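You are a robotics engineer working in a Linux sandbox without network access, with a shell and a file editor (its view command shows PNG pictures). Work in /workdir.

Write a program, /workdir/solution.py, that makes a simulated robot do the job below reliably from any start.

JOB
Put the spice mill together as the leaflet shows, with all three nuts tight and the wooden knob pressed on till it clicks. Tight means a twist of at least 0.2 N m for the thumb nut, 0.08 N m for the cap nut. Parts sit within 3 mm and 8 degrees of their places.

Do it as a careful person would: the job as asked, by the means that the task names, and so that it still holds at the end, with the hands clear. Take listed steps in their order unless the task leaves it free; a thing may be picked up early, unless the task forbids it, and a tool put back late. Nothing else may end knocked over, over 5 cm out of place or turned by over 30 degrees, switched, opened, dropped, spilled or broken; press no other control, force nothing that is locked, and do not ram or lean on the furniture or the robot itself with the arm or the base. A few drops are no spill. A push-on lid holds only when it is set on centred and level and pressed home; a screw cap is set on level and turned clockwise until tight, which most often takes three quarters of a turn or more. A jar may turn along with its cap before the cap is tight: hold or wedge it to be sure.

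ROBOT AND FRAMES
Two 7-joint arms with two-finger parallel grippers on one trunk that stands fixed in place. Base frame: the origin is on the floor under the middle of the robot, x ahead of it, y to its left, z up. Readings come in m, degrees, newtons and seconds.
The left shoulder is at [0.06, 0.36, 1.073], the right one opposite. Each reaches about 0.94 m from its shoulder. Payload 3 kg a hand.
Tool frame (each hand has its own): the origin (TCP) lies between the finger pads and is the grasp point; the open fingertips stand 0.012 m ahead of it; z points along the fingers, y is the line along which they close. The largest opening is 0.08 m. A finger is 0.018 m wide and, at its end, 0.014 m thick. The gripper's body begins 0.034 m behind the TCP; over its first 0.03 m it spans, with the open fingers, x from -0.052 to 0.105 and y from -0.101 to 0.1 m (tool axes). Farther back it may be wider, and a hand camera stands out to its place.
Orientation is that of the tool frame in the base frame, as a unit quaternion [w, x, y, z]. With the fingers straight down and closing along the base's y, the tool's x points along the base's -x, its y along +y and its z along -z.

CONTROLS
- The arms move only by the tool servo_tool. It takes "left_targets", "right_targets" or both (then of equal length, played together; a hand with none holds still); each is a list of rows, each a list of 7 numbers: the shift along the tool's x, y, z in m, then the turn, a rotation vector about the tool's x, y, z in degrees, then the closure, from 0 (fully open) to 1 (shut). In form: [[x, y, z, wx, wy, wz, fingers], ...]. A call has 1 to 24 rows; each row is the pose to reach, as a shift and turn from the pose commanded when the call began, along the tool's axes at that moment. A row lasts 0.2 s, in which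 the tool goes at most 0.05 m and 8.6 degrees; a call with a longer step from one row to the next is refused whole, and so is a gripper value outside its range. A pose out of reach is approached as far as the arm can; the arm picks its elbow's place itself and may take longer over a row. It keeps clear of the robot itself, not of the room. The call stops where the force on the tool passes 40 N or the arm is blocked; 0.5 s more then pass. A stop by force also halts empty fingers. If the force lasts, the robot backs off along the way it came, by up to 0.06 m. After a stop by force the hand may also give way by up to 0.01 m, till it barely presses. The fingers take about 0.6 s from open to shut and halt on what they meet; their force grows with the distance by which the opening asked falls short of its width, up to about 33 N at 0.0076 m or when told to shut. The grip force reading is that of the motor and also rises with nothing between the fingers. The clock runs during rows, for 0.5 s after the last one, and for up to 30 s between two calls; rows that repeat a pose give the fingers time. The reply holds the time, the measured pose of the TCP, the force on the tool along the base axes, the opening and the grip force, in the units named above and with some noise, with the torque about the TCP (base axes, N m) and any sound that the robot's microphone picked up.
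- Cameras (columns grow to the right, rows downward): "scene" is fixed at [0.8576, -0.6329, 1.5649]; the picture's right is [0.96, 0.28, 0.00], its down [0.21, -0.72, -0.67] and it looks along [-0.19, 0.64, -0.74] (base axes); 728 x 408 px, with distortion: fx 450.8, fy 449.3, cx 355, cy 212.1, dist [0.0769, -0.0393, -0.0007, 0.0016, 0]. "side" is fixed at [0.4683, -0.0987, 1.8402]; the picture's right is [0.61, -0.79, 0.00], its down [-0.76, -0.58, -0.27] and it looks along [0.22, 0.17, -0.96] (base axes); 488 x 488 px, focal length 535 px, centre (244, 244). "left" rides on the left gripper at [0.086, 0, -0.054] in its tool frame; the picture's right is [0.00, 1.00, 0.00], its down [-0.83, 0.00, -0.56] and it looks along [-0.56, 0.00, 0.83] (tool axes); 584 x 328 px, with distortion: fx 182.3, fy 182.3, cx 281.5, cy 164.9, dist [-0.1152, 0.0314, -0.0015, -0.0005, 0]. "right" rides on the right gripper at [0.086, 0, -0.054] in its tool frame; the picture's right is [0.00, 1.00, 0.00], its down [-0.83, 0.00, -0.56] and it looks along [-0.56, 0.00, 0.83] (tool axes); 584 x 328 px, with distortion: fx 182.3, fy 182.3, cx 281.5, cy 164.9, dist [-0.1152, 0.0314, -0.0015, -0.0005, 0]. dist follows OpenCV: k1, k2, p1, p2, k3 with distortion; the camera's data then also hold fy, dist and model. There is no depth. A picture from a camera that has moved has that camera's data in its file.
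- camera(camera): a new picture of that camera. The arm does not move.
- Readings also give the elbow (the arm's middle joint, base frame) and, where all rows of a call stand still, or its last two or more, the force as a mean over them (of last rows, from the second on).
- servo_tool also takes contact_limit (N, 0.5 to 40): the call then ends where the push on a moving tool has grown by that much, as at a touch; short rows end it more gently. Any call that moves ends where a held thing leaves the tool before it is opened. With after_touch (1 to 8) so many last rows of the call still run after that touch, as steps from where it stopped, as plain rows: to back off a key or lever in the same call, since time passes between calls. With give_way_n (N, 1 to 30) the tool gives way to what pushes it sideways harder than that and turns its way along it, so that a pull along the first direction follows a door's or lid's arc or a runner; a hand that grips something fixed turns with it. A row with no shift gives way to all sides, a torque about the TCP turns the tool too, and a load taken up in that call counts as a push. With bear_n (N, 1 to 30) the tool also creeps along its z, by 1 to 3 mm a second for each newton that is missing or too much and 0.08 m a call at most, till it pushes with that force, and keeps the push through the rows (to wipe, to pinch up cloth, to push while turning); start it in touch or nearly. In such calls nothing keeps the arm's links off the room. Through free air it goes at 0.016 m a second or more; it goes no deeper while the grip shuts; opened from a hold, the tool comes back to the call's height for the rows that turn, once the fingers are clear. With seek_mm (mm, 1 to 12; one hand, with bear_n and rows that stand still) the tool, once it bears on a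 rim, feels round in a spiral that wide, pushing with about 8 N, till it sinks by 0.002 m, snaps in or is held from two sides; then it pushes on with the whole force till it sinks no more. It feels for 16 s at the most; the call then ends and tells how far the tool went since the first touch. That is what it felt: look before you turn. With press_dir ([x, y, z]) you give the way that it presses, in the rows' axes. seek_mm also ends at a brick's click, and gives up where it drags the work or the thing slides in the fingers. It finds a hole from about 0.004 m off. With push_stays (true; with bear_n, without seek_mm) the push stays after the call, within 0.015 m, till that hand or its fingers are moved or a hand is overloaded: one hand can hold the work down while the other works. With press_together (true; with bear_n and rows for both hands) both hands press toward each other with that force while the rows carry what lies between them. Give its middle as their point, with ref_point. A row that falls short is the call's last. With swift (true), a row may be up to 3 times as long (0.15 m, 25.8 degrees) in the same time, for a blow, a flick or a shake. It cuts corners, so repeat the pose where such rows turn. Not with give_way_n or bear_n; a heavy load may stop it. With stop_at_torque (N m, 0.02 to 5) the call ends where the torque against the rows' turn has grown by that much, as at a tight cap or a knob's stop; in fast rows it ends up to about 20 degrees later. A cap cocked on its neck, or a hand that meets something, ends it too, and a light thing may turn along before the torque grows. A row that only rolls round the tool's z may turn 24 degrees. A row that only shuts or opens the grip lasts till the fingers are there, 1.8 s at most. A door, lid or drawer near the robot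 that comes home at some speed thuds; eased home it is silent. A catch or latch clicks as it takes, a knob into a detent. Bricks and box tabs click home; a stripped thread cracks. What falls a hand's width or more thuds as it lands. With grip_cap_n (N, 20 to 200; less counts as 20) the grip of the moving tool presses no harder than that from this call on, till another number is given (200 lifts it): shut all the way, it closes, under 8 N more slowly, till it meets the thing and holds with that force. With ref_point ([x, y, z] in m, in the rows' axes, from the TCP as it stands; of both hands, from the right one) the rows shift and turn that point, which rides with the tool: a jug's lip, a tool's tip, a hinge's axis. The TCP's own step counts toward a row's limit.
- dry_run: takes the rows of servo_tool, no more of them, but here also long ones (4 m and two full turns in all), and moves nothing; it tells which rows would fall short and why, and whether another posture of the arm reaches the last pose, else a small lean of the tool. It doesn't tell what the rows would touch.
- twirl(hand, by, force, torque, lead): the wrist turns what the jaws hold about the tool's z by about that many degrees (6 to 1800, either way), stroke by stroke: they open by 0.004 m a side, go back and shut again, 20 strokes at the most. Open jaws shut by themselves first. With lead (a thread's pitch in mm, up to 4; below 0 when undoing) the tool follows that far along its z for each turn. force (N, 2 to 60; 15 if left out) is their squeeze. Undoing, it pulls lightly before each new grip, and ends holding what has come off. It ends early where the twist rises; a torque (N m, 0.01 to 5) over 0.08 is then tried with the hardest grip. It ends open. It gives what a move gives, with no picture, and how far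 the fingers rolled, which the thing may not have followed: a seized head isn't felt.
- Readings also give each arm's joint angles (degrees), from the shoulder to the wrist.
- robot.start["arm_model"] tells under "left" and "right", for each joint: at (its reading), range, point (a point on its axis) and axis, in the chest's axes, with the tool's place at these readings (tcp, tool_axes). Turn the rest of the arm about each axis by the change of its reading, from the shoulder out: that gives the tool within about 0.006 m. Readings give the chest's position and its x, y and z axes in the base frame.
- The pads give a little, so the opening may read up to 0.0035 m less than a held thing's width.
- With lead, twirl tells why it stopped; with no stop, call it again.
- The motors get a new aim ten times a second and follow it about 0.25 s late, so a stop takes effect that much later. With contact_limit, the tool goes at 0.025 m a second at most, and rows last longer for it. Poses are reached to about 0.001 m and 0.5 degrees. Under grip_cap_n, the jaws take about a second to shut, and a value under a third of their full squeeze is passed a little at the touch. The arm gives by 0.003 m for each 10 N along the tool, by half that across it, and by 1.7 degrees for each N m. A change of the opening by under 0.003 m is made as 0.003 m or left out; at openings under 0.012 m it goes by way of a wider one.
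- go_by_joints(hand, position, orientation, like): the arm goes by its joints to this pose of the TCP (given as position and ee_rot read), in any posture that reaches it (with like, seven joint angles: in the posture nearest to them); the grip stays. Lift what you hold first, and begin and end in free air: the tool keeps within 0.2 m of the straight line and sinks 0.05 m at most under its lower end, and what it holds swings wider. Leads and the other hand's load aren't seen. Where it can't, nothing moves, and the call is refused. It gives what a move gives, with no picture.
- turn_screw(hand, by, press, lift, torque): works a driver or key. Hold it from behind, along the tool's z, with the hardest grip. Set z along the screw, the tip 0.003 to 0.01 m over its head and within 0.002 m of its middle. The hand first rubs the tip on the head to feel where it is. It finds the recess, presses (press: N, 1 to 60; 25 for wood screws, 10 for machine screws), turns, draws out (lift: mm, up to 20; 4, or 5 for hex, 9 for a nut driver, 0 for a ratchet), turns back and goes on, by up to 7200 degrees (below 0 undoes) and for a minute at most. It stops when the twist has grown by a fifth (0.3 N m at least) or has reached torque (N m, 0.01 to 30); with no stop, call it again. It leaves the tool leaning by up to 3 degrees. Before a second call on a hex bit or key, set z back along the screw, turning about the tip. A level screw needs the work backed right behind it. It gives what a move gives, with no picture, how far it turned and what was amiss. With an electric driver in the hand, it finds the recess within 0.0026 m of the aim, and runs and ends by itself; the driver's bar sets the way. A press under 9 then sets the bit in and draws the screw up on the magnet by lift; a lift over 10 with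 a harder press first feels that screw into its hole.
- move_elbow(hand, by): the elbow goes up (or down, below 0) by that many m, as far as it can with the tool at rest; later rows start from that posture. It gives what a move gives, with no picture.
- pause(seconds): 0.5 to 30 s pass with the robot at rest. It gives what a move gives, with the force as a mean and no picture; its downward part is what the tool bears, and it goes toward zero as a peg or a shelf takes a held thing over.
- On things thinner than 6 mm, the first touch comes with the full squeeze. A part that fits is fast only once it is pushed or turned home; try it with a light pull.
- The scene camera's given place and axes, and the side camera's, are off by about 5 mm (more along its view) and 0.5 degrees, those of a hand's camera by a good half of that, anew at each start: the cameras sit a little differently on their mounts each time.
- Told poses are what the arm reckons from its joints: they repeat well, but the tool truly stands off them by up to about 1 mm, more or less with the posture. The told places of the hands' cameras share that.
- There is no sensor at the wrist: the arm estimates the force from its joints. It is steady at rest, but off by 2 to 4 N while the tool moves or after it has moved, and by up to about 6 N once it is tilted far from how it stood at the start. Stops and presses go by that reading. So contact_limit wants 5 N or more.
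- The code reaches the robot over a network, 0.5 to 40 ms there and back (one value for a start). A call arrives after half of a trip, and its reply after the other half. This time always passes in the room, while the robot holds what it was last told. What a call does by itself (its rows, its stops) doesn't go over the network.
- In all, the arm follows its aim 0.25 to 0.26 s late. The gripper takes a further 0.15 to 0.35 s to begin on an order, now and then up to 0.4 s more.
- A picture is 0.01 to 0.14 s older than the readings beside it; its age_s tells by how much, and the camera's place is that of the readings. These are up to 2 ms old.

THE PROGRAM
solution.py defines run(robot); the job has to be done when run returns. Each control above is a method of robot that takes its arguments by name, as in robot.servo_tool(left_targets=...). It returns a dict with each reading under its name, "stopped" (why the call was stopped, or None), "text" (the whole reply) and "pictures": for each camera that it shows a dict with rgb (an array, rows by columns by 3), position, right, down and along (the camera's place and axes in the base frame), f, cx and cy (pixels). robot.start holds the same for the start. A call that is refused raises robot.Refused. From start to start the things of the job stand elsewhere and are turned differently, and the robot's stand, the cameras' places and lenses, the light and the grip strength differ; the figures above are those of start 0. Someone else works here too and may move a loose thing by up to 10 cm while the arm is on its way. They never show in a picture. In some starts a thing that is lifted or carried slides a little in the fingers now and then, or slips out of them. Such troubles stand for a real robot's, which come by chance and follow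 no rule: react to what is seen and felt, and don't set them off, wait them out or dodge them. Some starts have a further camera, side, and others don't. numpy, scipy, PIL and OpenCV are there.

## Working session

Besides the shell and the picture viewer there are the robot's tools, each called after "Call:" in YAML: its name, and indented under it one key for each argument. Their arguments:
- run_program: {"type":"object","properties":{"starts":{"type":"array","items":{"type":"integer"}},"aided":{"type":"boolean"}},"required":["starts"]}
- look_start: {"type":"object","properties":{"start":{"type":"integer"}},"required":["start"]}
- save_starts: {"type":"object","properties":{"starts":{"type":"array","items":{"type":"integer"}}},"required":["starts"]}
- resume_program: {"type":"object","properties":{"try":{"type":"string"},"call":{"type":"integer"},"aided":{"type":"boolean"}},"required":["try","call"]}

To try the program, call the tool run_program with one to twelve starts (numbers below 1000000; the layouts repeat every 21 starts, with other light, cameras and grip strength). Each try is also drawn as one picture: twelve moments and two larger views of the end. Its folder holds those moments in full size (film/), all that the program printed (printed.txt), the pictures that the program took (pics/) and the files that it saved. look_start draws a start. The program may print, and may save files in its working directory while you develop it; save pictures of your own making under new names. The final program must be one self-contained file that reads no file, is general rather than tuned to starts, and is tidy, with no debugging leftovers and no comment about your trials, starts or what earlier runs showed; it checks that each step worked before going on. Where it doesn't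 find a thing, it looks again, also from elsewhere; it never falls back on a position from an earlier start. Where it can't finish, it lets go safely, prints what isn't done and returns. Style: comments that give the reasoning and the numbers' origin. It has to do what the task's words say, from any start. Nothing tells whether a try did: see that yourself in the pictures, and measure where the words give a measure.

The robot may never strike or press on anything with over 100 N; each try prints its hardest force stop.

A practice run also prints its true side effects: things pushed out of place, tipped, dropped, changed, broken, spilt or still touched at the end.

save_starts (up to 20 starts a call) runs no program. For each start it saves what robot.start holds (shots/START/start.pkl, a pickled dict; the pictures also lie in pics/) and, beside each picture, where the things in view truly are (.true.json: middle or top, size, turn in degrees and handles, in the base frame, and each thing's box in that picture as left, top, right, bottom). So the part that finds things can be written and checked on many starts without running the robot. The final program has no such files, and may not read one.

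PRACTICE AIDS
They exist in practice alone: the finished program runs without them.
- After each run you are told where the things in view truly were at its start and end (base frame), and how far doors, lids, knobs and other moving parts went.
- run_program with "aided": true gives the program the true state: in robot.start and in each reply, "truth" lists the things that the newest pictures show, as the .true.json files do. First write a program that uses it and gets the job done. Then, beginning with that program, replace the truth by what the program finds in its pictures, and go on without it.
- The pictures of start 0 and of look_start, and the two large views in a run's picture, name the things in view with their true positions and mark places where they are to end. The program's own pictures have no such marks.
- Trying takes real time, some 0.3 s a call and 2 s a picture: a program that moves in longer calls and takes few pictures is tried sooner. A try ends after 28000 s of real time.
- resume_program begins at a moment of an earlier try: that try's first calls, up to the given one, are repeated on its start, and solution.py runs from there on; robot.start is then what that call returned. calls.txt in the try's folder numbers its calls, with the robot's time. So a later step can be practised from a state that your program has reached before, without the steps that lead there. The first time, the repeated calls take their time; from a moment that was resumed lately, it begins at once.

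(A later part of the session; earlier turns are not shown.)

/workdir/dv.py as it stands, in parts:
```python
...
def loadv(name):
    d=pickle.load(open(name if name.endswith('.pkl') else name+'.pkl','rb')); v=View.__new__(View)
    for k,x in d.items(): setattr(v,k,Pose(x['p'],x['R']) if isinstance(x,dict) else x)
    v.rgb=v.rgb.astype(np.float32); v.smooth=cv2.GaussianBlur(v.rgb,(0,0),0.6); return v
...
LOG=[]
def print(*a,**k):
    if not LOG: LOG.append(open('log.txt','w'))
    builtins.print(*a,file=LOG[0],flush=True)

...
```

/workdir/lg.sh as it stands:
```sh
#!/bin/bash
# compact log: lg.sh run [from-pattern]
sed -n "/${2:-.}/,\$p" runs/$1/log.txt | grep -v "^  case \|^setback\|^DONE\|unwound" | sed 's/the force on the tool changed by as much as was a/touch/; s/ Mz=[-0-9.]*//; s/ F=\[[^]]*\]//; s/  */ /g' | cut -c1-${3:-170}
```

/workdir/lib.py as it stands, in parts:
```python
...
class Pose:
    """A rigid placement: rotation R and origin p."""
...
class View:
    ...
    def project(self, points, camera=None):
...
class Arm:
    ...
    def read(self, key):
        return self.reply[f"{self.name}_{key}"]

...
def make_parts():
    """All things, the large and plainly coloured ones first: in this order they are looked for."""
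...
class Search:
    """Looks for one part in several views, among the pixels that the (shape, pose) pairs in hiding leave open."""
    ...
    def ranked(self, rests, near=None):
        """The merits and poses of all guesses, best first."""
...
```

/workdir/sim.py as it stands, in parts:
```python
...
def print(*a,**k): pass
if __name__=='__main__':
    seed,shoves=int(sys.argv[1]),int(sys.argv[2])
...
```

Call:
run_program:
  starts: [330,333,337,340,344,347]
  aided: true

```text
start 330: the program ran to its end; ended at 974 s after 834 calls; force stops 1, the hardest at 40 N; side effects: mill nut0 on the floor; picture: runs/051_start330/film.png
truly, at the start (base frame, m): mill case middle [0.779, 0.08, 0.82], turned -55.0 degrees; spice drawer middle [0.62, 0.243, 0.761], turned -86.0 degrees; mill shaft middle [0.841, 0.246, 0.813], turned -104.0 degrees; cone burr middle [0.751, 0.344, 0.752], turned -90.0 degrees; ring burr middle [0.682, 0.351, 0.75], turned -86.0 degrees; brass hopper middle [0.924, 0.368, 0.761], turned -78.0 degrees; iron bridge middle [0.817, -0.114, 0.745], turned -96.0 degrees; bronze bush middle [0.763, -0.107, 0.75], turned -67.0 degrees; spacer ring middle [0.682, -0.069, 0.746], turned -56.0 degrees; crank arm middle [0.585, -0.013, 0.753], turned -86.0 degrees; thumb nut middle [0.751, -0.245, 0.748], turned -104.0 degrees; thumb nut middle [0.751, -0.331, 0.748], turned -93.0 degrees; cap nut middle [0.802, -0.219, 0.751], turned -55.0 degrees; wooden knob middle [0.601, -0.118, 0.757], turned -97.0 degrees; shaft holder middle [0.841, 0.246, 0.753], turned -104.0 degrees
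truly, at the end (base frame, m): mill case middle [0.752, 0.087, 0.82], turned -58.0 degrees; spice drawer middle [0.62, 0.243, 0.761], turned -86.0 degrees; mill shaft middle [0.841, 0.246, 0.813], turned -104.0 degrees; cone burr middle [0.751, 0.344, 0.752], turned -90.0 degrees; ring burr middle [0.682, 0.351, 0.75], turned -86.0 degrees; brass hopper middle [0.924, 0.368, 0.761], turned -78.0 degrees; iron bridge middle [0.817, -0.114, 0.745], turned -96.0 degrees; bronze bush middle [0.751, -0.292, 0.75], turned -76.0 degrees; spacer ring middle [0.682, -0.069, 0.746], turned -56.0 degrees; crank arm middle [0.585, -0.013, 0.753], turned -86.0 degrees; thumb nut middle [-0.136, -0.695, 0.013], turned -29.0 degrees; thumb nut middle [0.674, -0.23, 0.748], turned -163.0 degrees; cap nut middle [0.802, -0.219, 0.751], turned -55.0 degrees; wooden knob middle [0.703, -0.152, 0.757], turned 25.0 degrees; star knob middle [0.67, 0.695, 0.751], turned -90.0 degrees; shaft holder middle [0.841, 0.246, 0.753], turned -104.0 degrees
thumb nut:ok1 second thumb nut:FAIL3 knob:ok2 bush:ok2

start 333: the program ran to its end; ended at 651 s after 580 calls; force stops 0; side effects: mill nut1 on the floor; picture: runs/051_start333/film.png
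truly, at the start (base frame, m): mill case middle [0.796, 0.084, 0.82], turned -96.0 degrees; spice drawer middle [0.642, 0.16, 0.761], turned -117.0 degrees; mill shaft middle [0.815, 0.225, 0.813], turned -124.0 degrees; cone burr middle [0.799, 0.363, 0.752], turned -84.0 degrees; ring burr middle [0.723, 0.395, 0.75], turned -65.0 degrees; brass hopper middle [0.929, 0.363, 0.761], turned -74.0 degrees; iron bridge middle [0.851, -0.103, 0.745], turned -91.0 degrees; bronze bush middle [0.654, 0.055, 0.75], turned -124.0 degrees; spacer ring middle [0.769, -0.085, 0.746], turned -54.0 degrees; crank arm middle [0.601, -0.086, 0.753], turned -85.0 degrees; thumb nut middle [0.716, -0.273, 0.748], turned -69.0 degrees; thumb nut middle [0.7, -0.329, 0.748], turned -86.0 degrees; cap nut middle [0.778, -0.215, 0.751], turned -91.0 degrees; wooden knob middle [0.612, -0.209, 0.757], turned -127.0 degrees
truly, at the end (base frame, m): mill case middle [0.786, 0.084, 0.82], turned -97.0 degrees; spice drawer middle [0.63, 0.236, 0.761], turned -57.0 degrees; mill shaft middle [0.815, 0.225, 0.813], turned -124.0 degrees; cone burr middle [0.799, 0.363, 0.752], turned -84.0 degrees; ring burr middle [0.723, 0.395, 0.75], turned -65.0 degrees; brass hopper middle [0.929, 0.363, 0.761], turned -74.0 degrees; iron bridge middle [0.851, -0.103, 0.745], turned -91.0 degrees; bronze bush middle [0.676, -0.125, 0.75], turned -134.0 degrees; spacer ring middle [0.769, -0.085, 0.746], turned -54.0 degrees; crank arm middle [0.601, -0.086, 0.753], turned -85.0 degrees; thumb nut middle [0.715, -0.274, 0.748], turned -70.0 degrees; thumb nut middle [0.257, -0.043, 0.007], turned -71.0 degrees; cap nut middle [0.703, -0.18, 0.751], turned -98.0 degrees; wooden knob middle [0.652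, -0.209, 0.757], turned -127.0 degrees; star knob middle [0.67, 0.695, 0.751], turned -90.0 degrees; shaft holder middle [0.815, 0.225, 0.753], turned -124.0 degrees
thumb nut:FAIL3 second thumb nut:ok1 knob:ok1 cap nut:ok1

start 337: the program ran to its end; ended at 747 s after 596 calls; force stops 0; side effects: none; picture: runs/051_start337/film.png
truly, at the start (base frame, m): mill case middle [0.764, 0.073, 0.82], turned -93.0 degrees; spice drawer middle [0.676, 0.277, 0.761], turned -107.0 degrees; mill shaft middle [0.868, 0.247, 0.813], turned -111.0 degrees; cone burr middle [0.784, 0.292, 0.752], turned -77.0 degrees; ring burr middle [0.694, 0.388, 0.75], turned -95.0 degrees; brass hopper middle [0.914, 0.366, 0.761], turned -108.0 degrees; iron bridge middle [0.817, -0.124, 0.745], turned -89.0 degrees; bronze bush middle [0.714, -0.088, 0.75], turned -99.0 degrees; spacer ring middle [0.764, -0.091, 0.746], turned -94.0 degrees; crank arm middle [0.635, 0.02, 0.753], turned -79.0 degrees; thumb nut middle [0.72, -0.203, 0.748], turned -61.0 degrees; thumb nut middle [0.871, -0.332, 0.748], turned -69.0 degrees; cap nut middle [0.794, -0.272, 0.751], turned -79.0 degrees; wooden knob middle [0.783, -0.222, 0.757], turned -109.0 degrees
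truly, at the end (base frame, m): mill case middle [0.764, 0.073, 0.82], turned -93.0 degrees; spice drawer middle [0.676, 0.277, 0.761], turned -107.0 degrees; mill shaft middle [0.868, 0.247, 0.813], turned -111.0 degrees; cone burr middle [0.784, 0.292, 0.752], turned -77.0 degrees; ring burr middle [0.694, 0.388, 0.75], turned -95.0 degrees; brass hopper middle [0.914, 0.366, 0.761], turned -108.0 degrees; iron bridge middle [0.817, -0.124, 0.745], turned -89.0 degrees; bronze bush middle [0.714, -0.088, 0.75], turned -99.0 degrees; spacer ring middle [0.764, -0.091, 0.746], turned -94.0 degrees; crank arm middle [0.635, 0.02, 0.753], turned -79.0 degrees; thumb nut middle [0.69, -0.134, 0.748], turned 70.0 degrees; thumb nut middle [0.766, -0.274, 0.748], turned -82.0 degrees; cap nut middle [0.809, -0.255, 0.75], turned -53.0 degrees; wooden knob middle [0.63, 0.146, 0.757], turned 131.0 degrees; star knob middle [0.67, 0.695, 0.751], turned -90.0 degrees
thumb nut:ok1 second thumb nut:ok1 knob:ok1 cap nut:ok1

start 340: the program ran to its end; ended at 738 s after 658 calls; force stops 0; side effects: mill knob on the floor; picture: runs/051_start340/film.png
truly, at the start (base frame, m): mill case middle [0.781, 0.046, 0.82], turned -77.0 degrees; spice drawer middle [0.625, 0.243, 0.761], turned -98.0 degrees; mill shaft middle [0.783, 0.222, 0.813], turned -73.0 degrees; cone burr middle [0.743, 0.308, 0.752], turned -103.0 degrees; ring burr middle [0.636, 0.344, 0.75], turned -124.0 degrees; brass hopper middle [0.904, 0.304, 0.761], turned -94.0 degrees; iron bridge middle [0.837, -0.152, 0.745], turned -76.0 degrees; bronze bush middle [0.756, -0.101, 0.75], turned -107.0 degrees; spacer ring middle [0.761, -0.155, 0.746], turned -105.0 degrees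; crank arm middle [0.661, -0.038, 0.753], turned -79.0 degrees; thumb nut middle [0.777, -0.223, 0.748], turned -108.0 degrees; thumb nut middle [0.813, -0.312, 0.748], turned -85.0 degrees; cap nut middle [0.899, -0.299, 0.751], turned -82.0 degrees; wooden knob middle [0.714, -0.3, 0.757], turned -122.0 degrees; shaft holder middle [0.783, 0.222, 0.753], turned -73.0 degrees
truly, at the end (base frame, m): mill case middle [0.759, 0.05, 0.82], turned -78.0 degrees; spice drawer middle [0.625, 0.243, 0.761], turned -98.0 degrees; mill shaft middle [0.783, 0.222, 0.813], turned -73.0 degrees; cone burr middle [0.743, 0.308, 0.752], turned -103.0 degrees; ring burr middle [0.636, 0.344, 0.75], turned -124.0 degrees; brass hopper middle [0.904, 0.304, 0.761], turned -94.0 degrees; iron bridge middle [0.837, -0.152, 0.745], turned -76.0 degrees; bronze bush middle [0.756, -0.101, 0.75], turned -107.0 degrees; spacer ring middle [0.761, -0.155, 0.746], turned -105.0 degrees; crank arm middle [0.661, -0.038, 0.753], turned -79.0 degrees; thumb nut middle [-0.02, 0.227, 0.053], turned -80.0 degrees; thumb nut middle [0.725, -0.223, 0.748], turned -105.0 degrees; cap nut middle [0.766, -0.291, 0.751], turned -133.0 degrees; shaft holder middle [0.783, 0.222, 0.753], turned -73.0 degrees; star knob middle [0.67, 0.695, 0.751], turned -90.0 degrees
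thumb nut:ok1 second thumb nut:FAIL3 knob:FAIL3 cap nut:ok1

start 344: the program ran to its end; ended at 726 s after 587 calls; force stops 0; side effects: none; picture: runs/051_start344/film.png
truly, at the start (base frame, m): mill case middle [0.751, 0.073, 0.82], turned -98.0 degrees; spice drawer middle [0.623, 0.218, 0.761], turned -96.0 degrees; mill shaft middle [0.792, 0.242, 0.813], turned -67.0 degrees; cone burr middle [0.772, 0.356, 0.752], turned -71.0 degrees; ring burr middle [0.653, 0.362, 0.75], turned -61.0 degrees; brass hopper middle [0.88, 0.366, 0.761], turned -111.0 degrees; iron bridge middle [0.822, -0.152, 0.745], turned -78.0 degrees; bronze bush middle [0.641, 0.056, 0.75], turned -74.0 degrees; spacer ring middle [0.74, -0.092, 0.746], turned -68.0 degrees; crank arm middle [0.612, -0.132, 0.753], turned -123.0 degrees; thumb nut middle [0.737, -0.208, 0.748], turned -69.0 degrees; thumb nut middle [0.702, -0.287, 0.748], turned -73.0 degrees; cap nut middle [0.799, -0.249, 0.751], turned -88.0 degrees; wooden knob middle [0.665, -0.215, 0.757], turned -103.0 degrees; shaft holder middle [0.792, 0.242, 0.753], turned -67.0 degrees
truly, at the end (base frame, m): mill case middle [0.751, 0.073, 0.82], turned -98.0 degrees; spice drawer middle [0.623, 0.218, 0.761], turned -96.0 degrees; mill shaft middle [0.792, 0.242, 0.813], turned -67.0 degrees; cone burr middle [0.799, 0.375, 0.752], turned -60.0 degrees; ring burr middle [0.653, 0.362, 0.75], turned -61.0 degrees; brass hopper middle [0.88, 0.366, 0.761], turned -111.0 degrees; iron bridge middle [0.822, -0.152, 0.745], turned -78.0 degrees; bronze bush middle [0.641, 0.056, 0.75], turned -74.0 degrees; spacer ring middle [0.74, -0.092, 0.746], turned -68.0 degrees; crank arm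 middle [0.651, -0.066, 0.753], turned -124.0 degrees; thumb nut middle [0.738, -0.21, 0.748], turned -69.0 degrees; thumb nut middle [0.628, -0.019, 0.748], turned 75.0 degrees; cap nut middle [0.732, -0.12, 0.751], turned -83.0 degrees; wooden knob middle [0.642, -0.2, 0.757], turned -87.0 degrees; shaft holder middle [0.792, 0.242, 0.753], turned -67.0 degrees; star knob middle [0.67, 0.695, 0.751], turned -90.0 degrees
thumb nut:ok1 second thumb nut:ok1 cone:ok1 cap nut:ok1

start 347: the program ran to its end; ended at 889 s after 665 calls; force stops 0; side effects: mill cone was dropped, not set down; mill nut1 was dropped, not set down; mill nut0 was dropped, not set down; picture: runs/051_start347/film.png
truly, at the start (base frame, m): mill case middle [0.795, 0.034, 0.82], turned -101.0 degrees; spice drawer middle [0.677, 0.175, 0.761], turned -91.0 degrees; mill shaft middle [0.856, 0.184, 0.813], turned -81.0 degrees; cone burr middle [0.648, 0.342, 0.752], turned -113.0 degrees; ring burr middle [0.771, 0.251, 0.75], turned -78.0 degrees; brass hopper middle [0.899, 0.317, 0.761], turned -88.0 degrees; iron bridge middle [0.837, -0.158, 0.745], turned -109.0 degrees; bronze bush middle [0.711, -0.089, 0.75], turned -93.0 degrees; spacer ring middle [0.666, -0.156, 0.746], turned -117.0 degrees; crank arm middle [0.628, -0.062, 0.753], turned -111.0 degrees; thumb nut middle [0.764, -0.213, 0.748], turned -101.0 degrees; thumb nut middle [0.845, -0.332, 0.748], turned -89.0 degrees; cap nut middle [0.763, -0.284, 0.751], turned -60.0 degrees; wooden knob middle [0.677, -0.229, 0.757], turned -95.0 degrees; shaft holder middle [0.856, 0.184, 0.753], turned -81.0 degrees
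truly, at the end (base frame, m): mill case middle [0.771, 0.039, 0.82], turned -102.0 degrees; spice drawer middle [0.677, 0.175, 0.761], turned -91.0 degrees; mill shaft middle [0.856, 0.184, 0.813], turned -81.0 degrees; cone burr middle [0.565, 0.246, 0.752], turned -109.0 degrees; ring burr middle [0.771, 0.251, 0.75], turned -78.0 degrees; brass hopper middle [0.899, 0.317, 0.761], turned -88.0 degrees; iron bridge middle [0.837, -0.158, 0.745], turned -109.0 degrees; bronze bush middle [0.691, -0.081, 0.75], turned -104.0 degrees; spacer ring middle [0.666, -0.156, 0.746], turned -117.0 degrees; crank arm middle [0.62, -0.054, 0.753], turned -123.0 degrees; thumb nut middle [0.58, -0.101, 0.749], turned -85.0 degrees; thumb nut middle [0.629, 0.055, 0.748], turned 135.0 degrees; cap nut middle [0.763, -0.284, 0.751], turned -60.0 degrees; wooden knob middle [0.677, -0.229, 0.757], turned -95.0 degrees; star knob middle [0.67, 0.695, 0.751], turned -90.0 degrees
thumb nut:ok1 second thumb nut:ok1 bush:ok1 cone:ok1
```

```bash
cd /workdir && for s in 330 333 337 340 344 347; do echo "#### $s"; ./lg.sh 051_start$s "=====" 150 | grep "=====\|DROPPED\|examined\|^plan.*cost\|RESULT\|MISHAP\|!!\|drag\|stir" | grep -v "forced drop" | sed 's/ wind.*goal/ goal/; s/^plan //' | cut -c1-150; done | head -170
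```

```text
#### 330
===== thumb nut
thumb nut at [ 751.9 -331.8 740. ] yaw 0.0 lean 0.0: right cost 0.4 tilt 35->35 goal [726.5 128.4 896. ] yaw 44.1 lean 0.0 t=138
 !! right <genexpr><play<pick<fetch<try_fetch<<lambda> t=163 p=[ 788. -299.4 915.3] w=80.1 g=0.0 {'heard': 'thud'} [-11.6, 40.2, 21.5, 87.8, -25.3, 49
DROPPED thumb nut from [ 750. -300. 915.] -26
 #52 examined thumb nut 0.72 [ 690.2 -257.8 753.4] yaw -111.1 lean 90.0[err [-0.5 -0.8 0.4] tilt 93]
thumb nut at [ 690.2 -257.8 753.4] yaw -111.1 lean 90.0: right cost 18.2 tilt 30->52 goal [ 674.4 -228.9 744.3] yaw -60.0 lean 8.0
 #66 examined thumb nut 0.74 [ 674.5 -229.3 740. ] yaw 0.0 lean 0.0[err [ 0.5 -0.3 -0.5] tilt 0]
thumb nut at [ 674.5 -229.3 740. ] yaw 0.0 lean 0.0: right cost 0.4 tilt 35->35 goal [727.5 127.3 896. ] yaw 34.2 lean 0.0 t=288
RESULT thumb nut:ok1
===== second thumb nut
second thumb nut at [ 751.7 -245.2 740. ] yaw 0.0 lean 0.0: right cost 0.6 tilt 35->35 goal [783.7 44.6 896. ] yaw 34.2 lean 0.0 t=32
 !! right <genexpr><play<pick<fetch<try_fetch<<lambda> t=341 p=[ 693.1 -212.1 882. ] w=80.1 g=0.1 {'heard': 'thud'} [-9.8, 35.4, 25.2, 100.1, -13.5, 5
 !! right fingers<pick<fetch<try_fetch<<lambda><attempt t=343 p=[ 693.1 -212. 881.9] w=0.0 g=30.8 {'heard': 'thud, thud'} [-9.8, 35.4, 25.2, 100.0, -1
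DROPPED second thumb nut from [ 750. -244. 883.] -41
MISHAP Mishap('not found: second thumb nut') ['t=386 p=[638.3 47.4 956. ] w=80.1 g=0.1 ']
MISHAP Mishap('not found: second thumb nut') ['t=434 p=[631.8 79.2 958.6] w=80.1 g=0.1 ']
RESULT second thumb nut:FAIL3
===== knob
knob at [ 600.9 -117.5 740. ] yaw 0.0 lean 0.0: right cost 0.4 tilt 35->35 goal [802.6 16.8 917. ] yaw 24.1 lean 0.0 t=446
 !! right <genexpr><play<pick<fetch<try_fetch<<lambda> t=469 p=[602.1 -95.9 876.4] w=79.8 g=0.0 {'heard': 'thud'} [-14.2, 43.1, 44.0, 97.8, -17.0, 68.
DROPPED knob from [ 650. -119. 877.] -57
 #145 examined knob 0.88 [715.3 -74.3 749.4] yaw -20.7 lean 81.0[err [ 1. -1.2 0. ] tilt 80]
knob at [715.3 -74.3 749.4] yaw -20.7 lean 81.0: right cost 8.7 tilt 15->52 goal [ 701.1 -152.7 742.3] yaw -30.0 lean 14.0 t=531
MISHAP Mishap('the knob was held up or lost') ['t=551 p=[737.4 -84.6 762.4] w=24.6 g=40.3 touch ']
 #171 examined knob 0.90 [714. -74.9 749.4] yaw -17.8 lean 81.0[err [ 0. -1.1 0. ] tilt 79]
knob at [714. -74.9 749.4] yaw -17.8 lean 81.0: right cost 10.8 tilt 15->52 goal [ 701.1 -152.7 742.3] yaw -30.0 lean 14.0 t=611
 #181 examined knob 0.83 [ 703.7 -152.1 739.9] yaw 0.0 lean 0.0[err [ 0.7 -1.1 -0.1] tilt 0]
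knob at [ 703.7 -152.1 739.9] yaw 0.0 lean 0.0: right cost 0.4 tilt 35->35 goal [799. 15.5 917. ] yaw 32.8 lean 0.0 t=650
RESULT knob:ok2
===== bush
bush at [ 763.8 -107.4 740. ] yaw 0.0 lean 0.0: right cost 1.5 tilt 25->25 goal [753. 87. 880.] yaw 62.8 lean 0.0 t=678
 !! right <genexpr><play<pick<fetch<try_fetch<<lambda> t=696 p=[ 742.4 -105.5 859.3] w=80.1 g=0.1 {'heard': 'thud'} [1.8, 56.3, 23.7, 66.5, -4.2, 70.3
DROPPED bush from [ 763. -108. 859.] -43
 #212 examined bush 0.80 [ 779.1 -166.5 760. ] yaw 180.0 lean 180.0[err [ 0.1 -0.5 0. ] tilt 180]
bush at [ 779.1 -166.5 760. ] yaw 180.0 lean 180.0: right cost 51.8 tilt 30->52 goal [ 750. -262.5 757.8] yaw -90.0 lean 98.0 t=76
MISHAP Mishap('the bush is not where it was') ['t=781 p=[ 768.9 -165.8 774.2] w=40.0 g=0.0 ']
 #238 examined bush 0.80 [ 779.2 -166.1 760. ] yaw 180.0 lean 180.0[err [ 0.2 -0.1 0. ] tilt 180]
bush at [ 779.2 -166.1 760. ] yaw 180.0 lean 180.0: right cost 51.9 tilt 15->52 goal [ 750. -263.4 761.5] yaw -90.0 lean 113.0 t=8
 #250 examined bush 0.87 [ 755.6 -254.4 747.3] yaw -112.7 lean 68.0[err [ 0.1 -0.9 0. ] tilt 68]
bush at [ 755.6 -254.4 747.3] yaw -112.7 lean 68.0: right cost 2.8 tilt 23->45 goal [ 750. -290. 740.] yaw -32.7 lean 0.0 t=896
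 #259 examined bush 0.87 [ 750.8 -291.9 740.4] yaw 0.0 lean 0.0[err [-0.2 -0.9 0.4] tilt 0]
bush at [ 750.8 -291.9 740.4] yaw 0.0 lean 0.0: right cost 0.6 tilt 35->35 goal [751.5 87.2 880. ] yaw 31.6 lean 0.0 t=938
RESULT bush:ok2
#### 333
===== thumb nut
thumb nut at [ 699.7 -329.4 740. ] yaw 0.0 lean 0.0: right cost 0.9 tilt 35->35 goal [792.2 133.6 896. ] yaw 53.0 lean 0.0 t=161
 !! right <genexpr><play<pick<fetch<try_fetch<<lambda> t=182 p=[ 706.5 -317.5 885.7] w=80.1 g=0.1 {'heard': 'thud, thud'} [-18.6, 40.4, 25.0, 89.8, -7
DROPPED thumb nut from [ 698. -300. 886.] -51
MISHAP Mishap('not found: thumb nut') ['t=229 p=[670.8 43. 955.7] w=80.1 g=0.0 ']
MISHAP Mishap('not found: thumb nut') ['t=276 p=[662.6 74.4 956.7] w=80.1 g=0.1 ']
RESULT thumb nut:FAIL3
===== second thumb nut
second thumb nut at [ 716.2 -272.7 740. ] yaw 0.0 lean 0.0: right cost 0.6 tilt 35->35 goal [780.1 34.9 896. ] yaw 33.1 lean 0.0 t=28
MISHAP Refused('the rows must be a list of 1 to 24 entries') ['t=299 p=[ 715.7 -273.8 859.8] w=25.7 g=33.2 ']
 #106 examined second thumb nut 0.75 [ 715.7 -273.1 740. ] yaw 0.0 lean 0.0[err [-0.3 -0.1 -0.5] tilt 0]
second thumb nut at [ 715.7 -273.1 740. ] yaw 0.0 lean 0.0: right cost 0.6 tilt 35->35 goal [780.1 34.5 896. ] yaw 33.1 lean 0.0 t=36
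RESULT second thumb nut:ok1
===== knob
knob at [ 611.7 -208.9 740. ] yaw 0.0 lean 0.0: left cost 0.6 tilt 35->35 goal [ 7.759e+02 -2.000e-01 9.170e+02] yaw 13.1 lean 0.0 t=
 !! left <genexpr><play<pick<fetch<try_fetch<<lambda> t=422 p=[ 650. -208.6 932.4] w=80.1 g=0.1 {'heard': 'thud'} [33.4, 48.7, 17.5, 75.6, -55.1, 38.2
DROPPED knob from [ 650. -208. 932.] 38
 #139 examined knob 0.85 [ 650.9 -208.6 740. ] yaw 0.0 lean 0.0[err [-0.1 0.4 0. ] tilt 0]
knob at [ 650.9 -208.6 740. ] yaw 0.0 lean 0.0: right cost 0.5 tilt 35->35 goal [ 7.758e+02 -1.000e-01 9.170e+02] yaw 23.1 lean 0.0 t
RESULT knob:ok1
===== cap nut
cap nut at [ 777.9 -214.2 740. ] yaw 0.0 lean 0.0: right cost 0.4 tilt 35->35 goal [786. 84.3 928. ] yaw 33.1 lean 0.0 t=530
 !! right <genexpr><play<pick<fetch<try_fetch<<lambda> t=548 p=[ 732.4 -181.7 877.4] w=79.9 g=0.1 {'heard': 'thud'} [-4.9, 40.5, 23.8, 92.8, -21.6, 49
DROPPED cap nut from [ 778. -216. 878.] -33
 #171 examined cap nut 0.89 [ 702.7 -180.2 740. ] yaw 0.0 lean 0.0[err [-0.3 -0.2 -0.5] tilt 0]
cap nut at [ 702.7 -180.2 740. ] yaw 0.0 lean 0.0: left cost 1.7 tilt 25->25 goal [785.9 84.3 928. ] yaw 13.1 lean 0.0 t=608
RESULT cap nut:ok1
#### 337
===== thumb nut
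thumb nut at [ 870.5 -332.2 740. ] yaw 0.0 lean 0.0: right cost 0.4 tilt 35->35 goal [765.8 123.9 896. ] yaw 47.1 lean 0.0 t=111
 !! right <genexpr><play<pick<fetch<try_fetch<<lambda> t=140 p=[ 821.6 -287.2 908.9] w=79.6 g=0.0 {'heard': 'thud'} [-3.8, 46.7, 14.2, 75.4, -18.6, 53
DROPPED thumb nut from [ 850. -300. 909.] -27
 #48 examined thumb nut 0.71 [ 765.6 -273.4 740. ] yaw 0.0 lean 0.0[err [-0.4 0.6 -0.5] tilt 0]
thumb nut at [ 765.6 -273.4 740. ] yaw 0.0 lean 0.0: right cost 3.9 tilt 25->25 goal [766. 123.6 896. ] yaw 7.1 lean 0.0 t=202
RESULT thumb nut:ok1
===== second thumb nut
second thumb nut at [ 719.7 -202.7 740. ] yaw 0.0 lean 0.0: right cost 0.6 tilt 35->35 goal [761. 23.7 896. ] yaw 17.1 lean 0.0 t=23
 !! right <genexpr><play<pick<fetch<try_fetch<<lambda> t=250 p=[ 727.9 -221.3 846.4] w=79.6 g=0.0 {'heard': 'thud'} [31.4, 39.5, -21.0, 100.4, 15.5, 3
DROPPED second thumb nut from [ 719. -203. 847.] -29
 #83 examined second thumb nut 0.72 [ 644. -179.4 755. ] yaw 180.0 lean 180.0[err [-0. 0.6 0.5] tilt 180]
second thumb nut at [ 644. -179.4 755. ] yaw 180.0 lean 180.0: left cost 41.1 tilt 50->30 goal [ 690. -146.1 755.8] yaw -90.0 lean 100
 #95 examined second thumb nut 0.71 [ 689.1 -133.2 740. ] yaw 0.0 lean 0.0[err [ 0.1 0.8 -0.5] tilt 0]
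second thumb nut at [ 689.1 -133.2 740. ] yaw 0.0 lean 0.0: left cost 1.0 tilt 35->35 goal [761.1 23.8 896. ] yaw -12.8 lean 0.0 t=393
RESULT second thumb nut:ok1
===== knob
knob at [ 782.1 -222. 740. ] yaw 0.0 lean 0.0: right cost 0.7 tilt 35->35 goal [759.3 -11.2 917. ] yaw 27.2 lean 0.0 t=429
 !! right <genexpr><play<pick<fetch<try_fetch<<lambda> t=456 p=[ 809.4 -246. 868.1] w=79.9 g=0.1 {'heard': 'thud, thud'} [1.1, 70.0, 14.5, 35.6, -4.6,
DROPPED knob from [ 782. -222. 869.] -51
 #125 examined knob 0.88 [ 901. -321.2 749.4] yaw 140.6 lean 81.0[err [-0.9 0.4 0. ] tilt 81]
knob at [ 901. -321.2 749.4] yaw 140.6 lean 81.0: right cost 8.0 tilt 30->52 goal [630.4 145. 740.2] yaw -0.0 lean 1.0 t=511
 #137 examined knob 0.85 [629.9 146.7 740. ] yaw 0.0 lean 0.0[err [-0.1 0.7 0. ] tilt 0]
knob at [629.9 146.7 740. ] yaw 0.0 lean 0.0: right cost 0.6 tilt 35->35 goal [759.3 -11.2 917. ] yaw -12.8 lean 0.0 t=590
RESULT knob:ok1
===== cap nut
cap nut at [ 796.6 -272.9 740. ] yaw 0.0 lean 0.0: right cost 0.6 tilt 35->35 goal [763.5 73.7 928. ] yaw 37.2 lean 0.0 t=626
 !! right <genexpr><play<pick<fetch<try_fetch<<lambda> t=650 p=[ 821. -322.5 860.6] w=79.6 g=0.1 {'heard': 'thud'} [-6.5, 63.3, 17.3, 50.1, -12.7, 76.
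DROPPED cap nut from [ 795. -272. 860.] -44
 #169 examined cap nut 0.77 [ 808.8 -255.3 746. ] yaw 0.0 lean 0.0[err [-0.2 0.7 6.5] tilt 180]
cap nut at [ 808.8 -255.3 746. ] yaw 0.0 lean 0.0: right cost 0.4 tilt 35->35 goal [763.6 73.8 928. ] yaw 47.1 lean 0.0 t=710
RESULT cap nut:ok1
#### 340
===== thumb nut
thumb nut at [ 813.3 -312.6 740. ] yaw 0.0 lean 0.0: right cost 0.6 tilt 35->35 goal [749.5 98.9 896. ] yaw 52.1 lean 0.0 t=119
 !! right <genexpr><play<pick<fetch<try_fetch<<lambda> t=139 p=[ 778.4 -323.1 909.1] w=79.8 g=0.1 {'heard': 'thud'} [-7.5, 38.4, 14.0, 89.3, -18.4, 49
DROPPED thumb nut from [ 813. -300. 909.] -27
 #49 examined thumb nut 0.81 [ 728.6 -234.6 755. ] yaw 180.0 lean 180.0[err [ 0.6 -0.6 0.5] tilt 180]
thumb nut at [ 728.6 -234.6 755. ] yaw 180.0 lean 180.0: right cost 40.5 tilt 50->30 goal [ 712.7 -219.4 755.8] yaw -136.7 lean 100
 #61 examined thumb nut 0.83 [ 725.6 -226.4 740. ] yaw 0.0 lean 0.0[err [ 0.6 -0.4 -0.5] tilt 0]
thumb nut at [ 725.6 -226.4 740. ] yaw 0.0 lean 0.0: right cost 0.5 tilt 35->35 goal [749.3 99.2 896. ] yaw 32.1 lean 0.0 t=257
RESULT thumb nut:ok1
===== second thumb nut
second thumb nut at [ 777.9 -222.8 740. ] yaw 0.0 lean 0.0: right cost 0.8 tilt 35->35 goal [770.2 1.4 896. ] yaw 22.1 lean 0.0 t=29
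MISHAP Mishap('the second thumb nut is not where it was') ['t=295 p=[ 778. -222.6 806.8] w=43.2 g=0.0 ']
second thumb nut at [ 793.3 -303.7 740. ] yaw 0.0 lean 0.0: right cost 1.0 tilt 35->35 goal [770.1 1.7 896. ] yaw 42.1 lean 0.0 t=32
 !! right <genexpr><play<pick<fetch<try_fetch<<lambda> t=357 p=[ 740.9 -338.5 925. ] w=80.0 g=0.0 {'heard': 'thud, thud'} [-20.1, 40.7, 25.1, 83.5, -4
DROPPED second thumb nut from [ 793. -300. 924.] -50
MISHAP Mishap('not found: second thumb nut') ['t=401 p=[635.6 49.4 958.9] w=80.0 g=0.0 ']
RESULT second thumb nut:FAIL3
===== knob
knob at [ 715. -299.7 740. ] yaw 0.0 lean 0.0: right cost 0.6 tilt 35->35 goal [777.7 -30.9 917. ] yaw 22.1 lean 0.0 t=411
 !! right <genexpr><play<pick<fetch<try_fetch<<lambda> t=431 p=[ 752.2 -351.5 896.6] w=79.8 g=0.1 {'heard': 'thud, thud'} [-24.5, 46.9, 32.7, 80.5, -1
 !! right fingers<pick<fetch<try_fetch<<lambda><attempt t=432 p=[ 752.3 -351.5 896.7] w=0.0 g=17.1 {'heard': 'thud'} [-24.5, 46.8, 32.7, 80.6, -19.4, 
DROPPED knob from [ 714. -300. 897.] -46
MISHAP Mishap('not found: knob') ['t=478 p=[640.4 16. 990.6] w=80.0 g=0.1 ']
 #158 examined knob 0.00 None
MISHAP Mishap('not found: knob') ['t=563 p=[636.1 38.7 990.4] w=80.0 g=0.1 ']
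RESULT knob:FAIL3
===== cap nut
cap nut at [ 899.7 -298.9 740. ] yaw 0.0 lean 0.0: right cost 0.6 tilt 35->35 goal [759.8 49.7 928. ] yaw 42.0 lean 0.0 t=574
 !! right <genexpr><play<pick<fetch<try_fetch<<lambda> t=596 p=[ 891.4 -317.2 858.8] w=79.5 g=0.1 {'right hand out of reach, approached as far as the 
DROPPED cap nut from [ 850. -300. 858.] -26
 #184 examined cap nut 0.81 [ 765.3 -259.3 753.1] yaw 128.6 lean 90.0[err [ 0.8 -1.1 -0.9] tilt 90]
cap nut at [ 765.3 -259.3 753.1] yaw 128.6 lean 90.0: right cost 16.2 tilt 50->30 goal [ 765.8 -291.5 745.5] yaw 120.0 lean 10.0 t=
 #196 examined cap nut 0.88 [ 765.8 -291.3 739.2] yaw 0.0 lean 0.0[err [ 0.8 -0.3 -1.3] tilt 0]
cap nut at [ 765.8 -291.3 739.2] yaw 0.0 lean 0.0: right cost 0.5 tilt 35->35 goal [759.7 50.7 928. ] yaw 42.1 lean 0.0 t=701
RESULT cap nut:ok1
#### 344
===== thumb nut
thumb nut at [ 701.9 -287.2 740. ] yaw 0.0 lean 0.0: right cost 0.6 tilt 35->35 goal [757.6 122.8 896. ] yaw 42.4 lean 0.0 t=77
 !! right <genexpr><play<pick<fetch<try_fetch<<lambda> t=108 p=[ 764.6 -318.3 931.1] w=79.9 g=0.0 {'heard': 'thud'} [-14.0, 42.2, 22.8, 79.3, -13.1, 6
DROPPED thumb nut from [ 702. -288. 931.] -41
 #43 examined thumb nut 0.77 [ 670.7 -214.9 755. ] yaw 180.0 lean 180.0[err [-0.3 0.1 0.5] tilt 180]
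thumb nut at [ 670.7 -214.9 755. ] yaw 180.0 lean 180.0: right cost 43.1 tilt 50->30 goal [ 682.7 -279.4 755.8] yaw 54.3 lean 100.
 #55 examined thumb nut 0.71 [ 684.5 -278.3 753.4] yaw 151.9 lean 90.0[err [-0.1 0.2 0.4] tilt 93]
thumb nut at [ 684.5 -278.3 753.4] yaw 151.9 lean 90.0: right cost 19.4 tilt 30->52 goal [628.9 -19.4 744.3] yaw -30.0 lean 8.0 t=
 #66 examined thumb nut 0.67 [628. -19.2 740.8] yaw 0.0 lean 0.0[err [ 0. -0.2 0.3] tilt 0]
thumb nut at [628. -19.2 740.8] yaw 0.0 lean 0.0: right cost 0.4 tilt 35->35 goal [757.4 122.5 896. ] yaw 22.4 lean 0.0 t=293
RESULT thumb nut:ok1
===== second thumb nut
second thumb nut at [ 736.9 -207.9 740. ] yaw 0.0 lean 0.0: right cost 1.0 tilt 35->35 goal [744.1 23.4 896. ] yaw 32.4 lean 0.0 t=3
MISHAP Refused('the rows must be a list of 1 to 24 entries') ['t=342 p=[ 736.2 -208. 871.4] w=26.4 g=26.1 ']
 #99 examined second thumb nut 0.74 [ 737.7 -208.4 740. ] yaw 0.0 lean 0.0[err [-0.3 0.6 -0.5] tilt 0]
second thumb nut at [ 737.7 -208.4 740. ] yaw 0.0 lean 0.0: right cost 1.0 tilt 35->35 goal [744. 23.6 896. ] yaw 32.3 lean 0.0 t=40
RESULT second thumb nut:ok1
===== cone
cone at [772. 356. 740.] yaw 56.6 lean 0.0: left cost 4.2 tilt 42->42 goal [750.7 73.1 830. ] yaw 22.3 lean 0.0 t=441
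cone at [771.5 354.7 740. ] yaw 102.3 lean 0.0: left cost 3.9 tilt 42->42 goal [750.7 73.1 830. ] yaw 82.3 lean 0.0 t=452
cone at [771.6 355.1 740. ] yaw 127.3 lean 0.0: left cost 7.3 tilt 42->42 goal [750.7 73.1 830. ] yaw 142.3 lean 0.0 t=462
cone at [771.5 355.7 740. ] yaw 109.3 lean 0.0: left cost 3.9 tilt 42->42 goal [750.7 73.1 830. ] yaw 82.3 lean 0.0 t=473
 !! left <genexpr><play<pick<fetch<try_fetch<<lambda> t=501 p=[742.1 389.8 868.7] w=79.7 g=0.0 {'heard': 'thud'} [-19.9, 56.9, 26.5, 62.9, -14.9, 87.3
DROPPED cone from [765. 354. 868.] -66
 #141 examined cone 0.70 [799.1 375.2 740. ] yaw 2.3 lean 0.0[err [0.1 0.2 0. ] tilt 0]
cone at [799.1 375.2 740. ] yaw 2.3 lean 0.0: left cost 3.7 tilt 42->42 goal [750.8 72.9 830. ] yaw -37.7 lean 0.0 t=558
cone at [798.9 374.6 740. ] yaw 45.5 lean 0.0: left cost 3.3 tilt 42->42 goal [750.8 72.9 830. ] yaw 22.3 lean 0.0 t=573
cone at [798.8 374.5 740. ] yaw 57.0 lean 0.0: left cost 3.1 tilt 42->42 goal [750.8 72.9 830. ] yaw 22.3 lean 0.0 t=578
```

```bash
cd /workdir && cat > t50.py <<'E'
exec(open('lib.py').read()+open('dv.py').read().replace("def print(*a,**k):","def print_(*a,**k):"))
import glob,sys
P=make_parts()
def test(d,n,name=None,draw=False):
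    V=[loadv(f) for f in sorted(glob.glob(f'runs/{d}/v{n:03d}_ex*.pkl'))]
    m=V[0].meta; part=P[m[0]]; part.astray=True; spot=np.array([*Pose(m[1],m[2])(part.shape.middle)[:2],740])
    R=Search(V,part,[]).ranked(part.rests+part.props,spot)
    seen=set(); out=[]
    for q,p in R:
        k=(round(p.lean),p(part.shape.points)[:,2].min()>742)
        if k not in seen: seen.add(k); out.append((round(float(q),2),round(p.lean),round(p(part.shape.points)[:,2].min()-740)))
    if draw:
        ims=[]
        for v in V:
            c=v.project(R[0][1](part.shape.middle)[None])[0].astype(int); im=v.rgb[max(c[1]-30,0):c[1]+30,max(c[0]-30,0):c[0]+30].astype(np.uint8)
            ims.append(cv2.resize(im,(420,420),interpolation=cv2.INTER_CUBIC))
        cv2.imwrite('a.png',np.hstack(ims)[...,::-1])
    return part.name,out
if __name__=='__main__':
    print(test('051_start337',169,draw=True))
E
python3 t50.py; grep -H "examined cap nut\|examined knob" runs/0*/log.txt | grep "tilt 1[0-9][0-9]" | cut -c1-170; ./lg.sh 051_start347 "=====" 150 | grep "=====\|DROPPED\|examined\|^plan.*cost\|RESULT\|MISHAP\|drag\|stir" | grep -v "forced drop" | sed 's/ wind.*goal/ goal/; s/^plan //' | cut -c1-150
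```

```text
('cap nut', [(0.77, 0, 6), (0.74, 180, 0), (0.59, 90, 0), (0.56, 0, 0)])
runs/036_start107/log.txt:  #180 examined knob 0.80 [ 789.  -230.1  774. ] yaw 180.0 lean 180.0[err [ 0.  -1.1  0. ] tilt 180]
runs/038_start119/log.txt:  #563 examined cap nut 0.62 [ 803.1 -197.1  753.1] yaw -108.3 lean 90.0[err [-1.2 -3.1  0.1] tilt 144]
runs/038_start119/log.txt:  #593 examined cap nut 0.65 [ 807.1 -208.4  753.1] yaw 154.6 lean 90.0[err [-1.4 -0.9  0.1] tilt 144]
runs/045_start304/log.txt:  #175 examined cap nut 0.81 [ 603.  -363.4  761. ] yaw 180.0 lean 180.0[err [ 1.  -0.4 -0.5] tilt 180]
runs/051_start337/log.txt:  #169 examined cap nut 0.77 [ 808.8 -255.3  746. ] yaw 0.0 lean 0.0[err [-0.2  0.7  6.5] tilt 180]
===== thumb nut
thumb nut at [ 844.8 -332.7 740. ] yaw 0.0 lean 0.0: right cost 0.3 tilt 35->35 goal [782.5 87.7 896. ] yaw 48.1 lean 0.0 t=113
DROPPED thumb nut from [ 844. -300. 906.] -31
 #47 examined thumb nut 0.73 [ 801.4 -252.7 755. ] yaw 180.0 lean 180.0[err [ 0.4 -0.7 0.5] tilt 180]
thumb nut at [ 801.4 -252.7 755. ] yaw 180.0 lean 180.0: right cost 49.6 tilt 50->30 goal [ 810. -268.9 755.8] yaw 90.0 lean 100.0 t=
 #57 examined thumb nut 0.74 [ 807. -270.6 753.4] yaw 90.9 lean 90.0[err [-0.1 -0.1 0.4] tilt 93]
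thumb nut at [ 807. -270.6 753.4] yaw 90.9 lean 90.0: right cost 23.4 tilt 30->52 goal [628.7 55. 744.3] yaw -0.0 lean 8.0 t=250
 #68 examined thumb nut 0.64 [629.3 55.4 741.4] yaw 0.0 lean 0.0[err [ 0.3 -0.6 0.9] tilt 0]
thumb nut at [629.3 55.4 741.4] yaw 0.0 lean 0.0: right cost 0.4 tilt 35->35 goal [781.8 87.9 896. ] yaw 18.1 lean 0.0 t=315
RESULT thumb nut:ok1
===== second thumb nut
second thumb nut at [ 764.2 -212.7 740. ] yaw 0.0 lean 0.0: right cost 0.8 tilt 35->35 goal [761.2 -9.9 896. ] yaw 18.1 lean 0.0 t=
DROPPED second thumb nut from [ 764. -214. 924.] -44
 #102 examined second thumb nut 0.72 [ 578.7 -101.3 742.7] yaw 0.0 lean 0.0[err [-1.3 -1.3 1.2] tilt 17]
second thumb nut at [ 578.7 -101.3 742.7] yaw 0.0 lean 0.0: left cost 1.0 tilt 35->35 goal [761. -9.6 896. ] yaw -2.0 lean 0.0 t=445
RESULT second thumb nut:ok1
===== bush
bush at [711.3 -89.7 740. ] yaw 0.0 lean 0.0: left cost 0.8 tilt 35->35 goal [771.4 39.3 880. ] yaw -2.0 lean 0.0 t=486
DROPPED bush from [710. -90. 934.] -25
 #134 examined bush 0.87 [697.4 -91.6 747.3] yaw 130.0 lean 68.0[err [ 0.4 -0.5 0. ] tilt 69]
bush at [697.4 -91.6 747.3] yaw 130.0 lean 68.0: right cost 41.2 tilt 50->28 goal [ 743.7 -174. 752.7] yaw 88.0 lean 90.0 t=573
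 #146 examined bush 0.80 [ 743.7 -173.6 751.9] yaw -60.1 lean 90.0[err [-0.3 -0.3 -0.1] tilt 87]
bush at [ 743.7 -173.6 751.9] yaw -60.1 lean 90.0: right cost 16.0 tilt 30->52 goal [690.9 -81.5 741.1] yaw 120.0 lean 8.0 t=631
 #157 examined bush 0.72 [690.8 -80.9 742. ] yaw 0.0 lean 0.0[err [ 0.8 -0.9 2. ] tilt 0]
bush at [690.8 -80.9 742. ] yaw 0.0 lean 0.0: right cost 0.6 tilt 35->35 goal [771.5 39.2 880. ] yaw 8.0 lean 0.0 t=700
RESULT bush:ok1
===== cone
cone at [647.2 342.5 740. ] yaw 43.4 lean 0.0: left cost 3.6 tilt 50->50 goal [771.5 39.2 830. ] yaw -42.0 lean 0.0 t=731
cone at [648. 340.6 740. ] yaw 73.8 lean 0.0: left cost 3.3 tilt 42->42 goal [771.5 39.2 830. ] yaw 18.0 lean 0.0 t=741
DROPPED cone from [650. 337. 881.] -39
 #192 examined cone 0.69 [563.3 246.1 742. ] yaw -3.8 lean 0.0[err [-0.7 0.1 2. ] tilt 0]
cone at [563.3 246.1 742. ] yaw -3.8 lean 0.0: right cost 2.7 tilt 42->42 goal [771.4 39. 830. ] yaw -42.0 lean 0.0 t=835
cone at [564.3 245.7 742. ] yaw 11.9 lean 0.0: right cost 3.1 tilt 42->42 goal [771.4 39. 830. ] yaw 18.0 lean 0.0 t=857
RESULT cone:ok1
```

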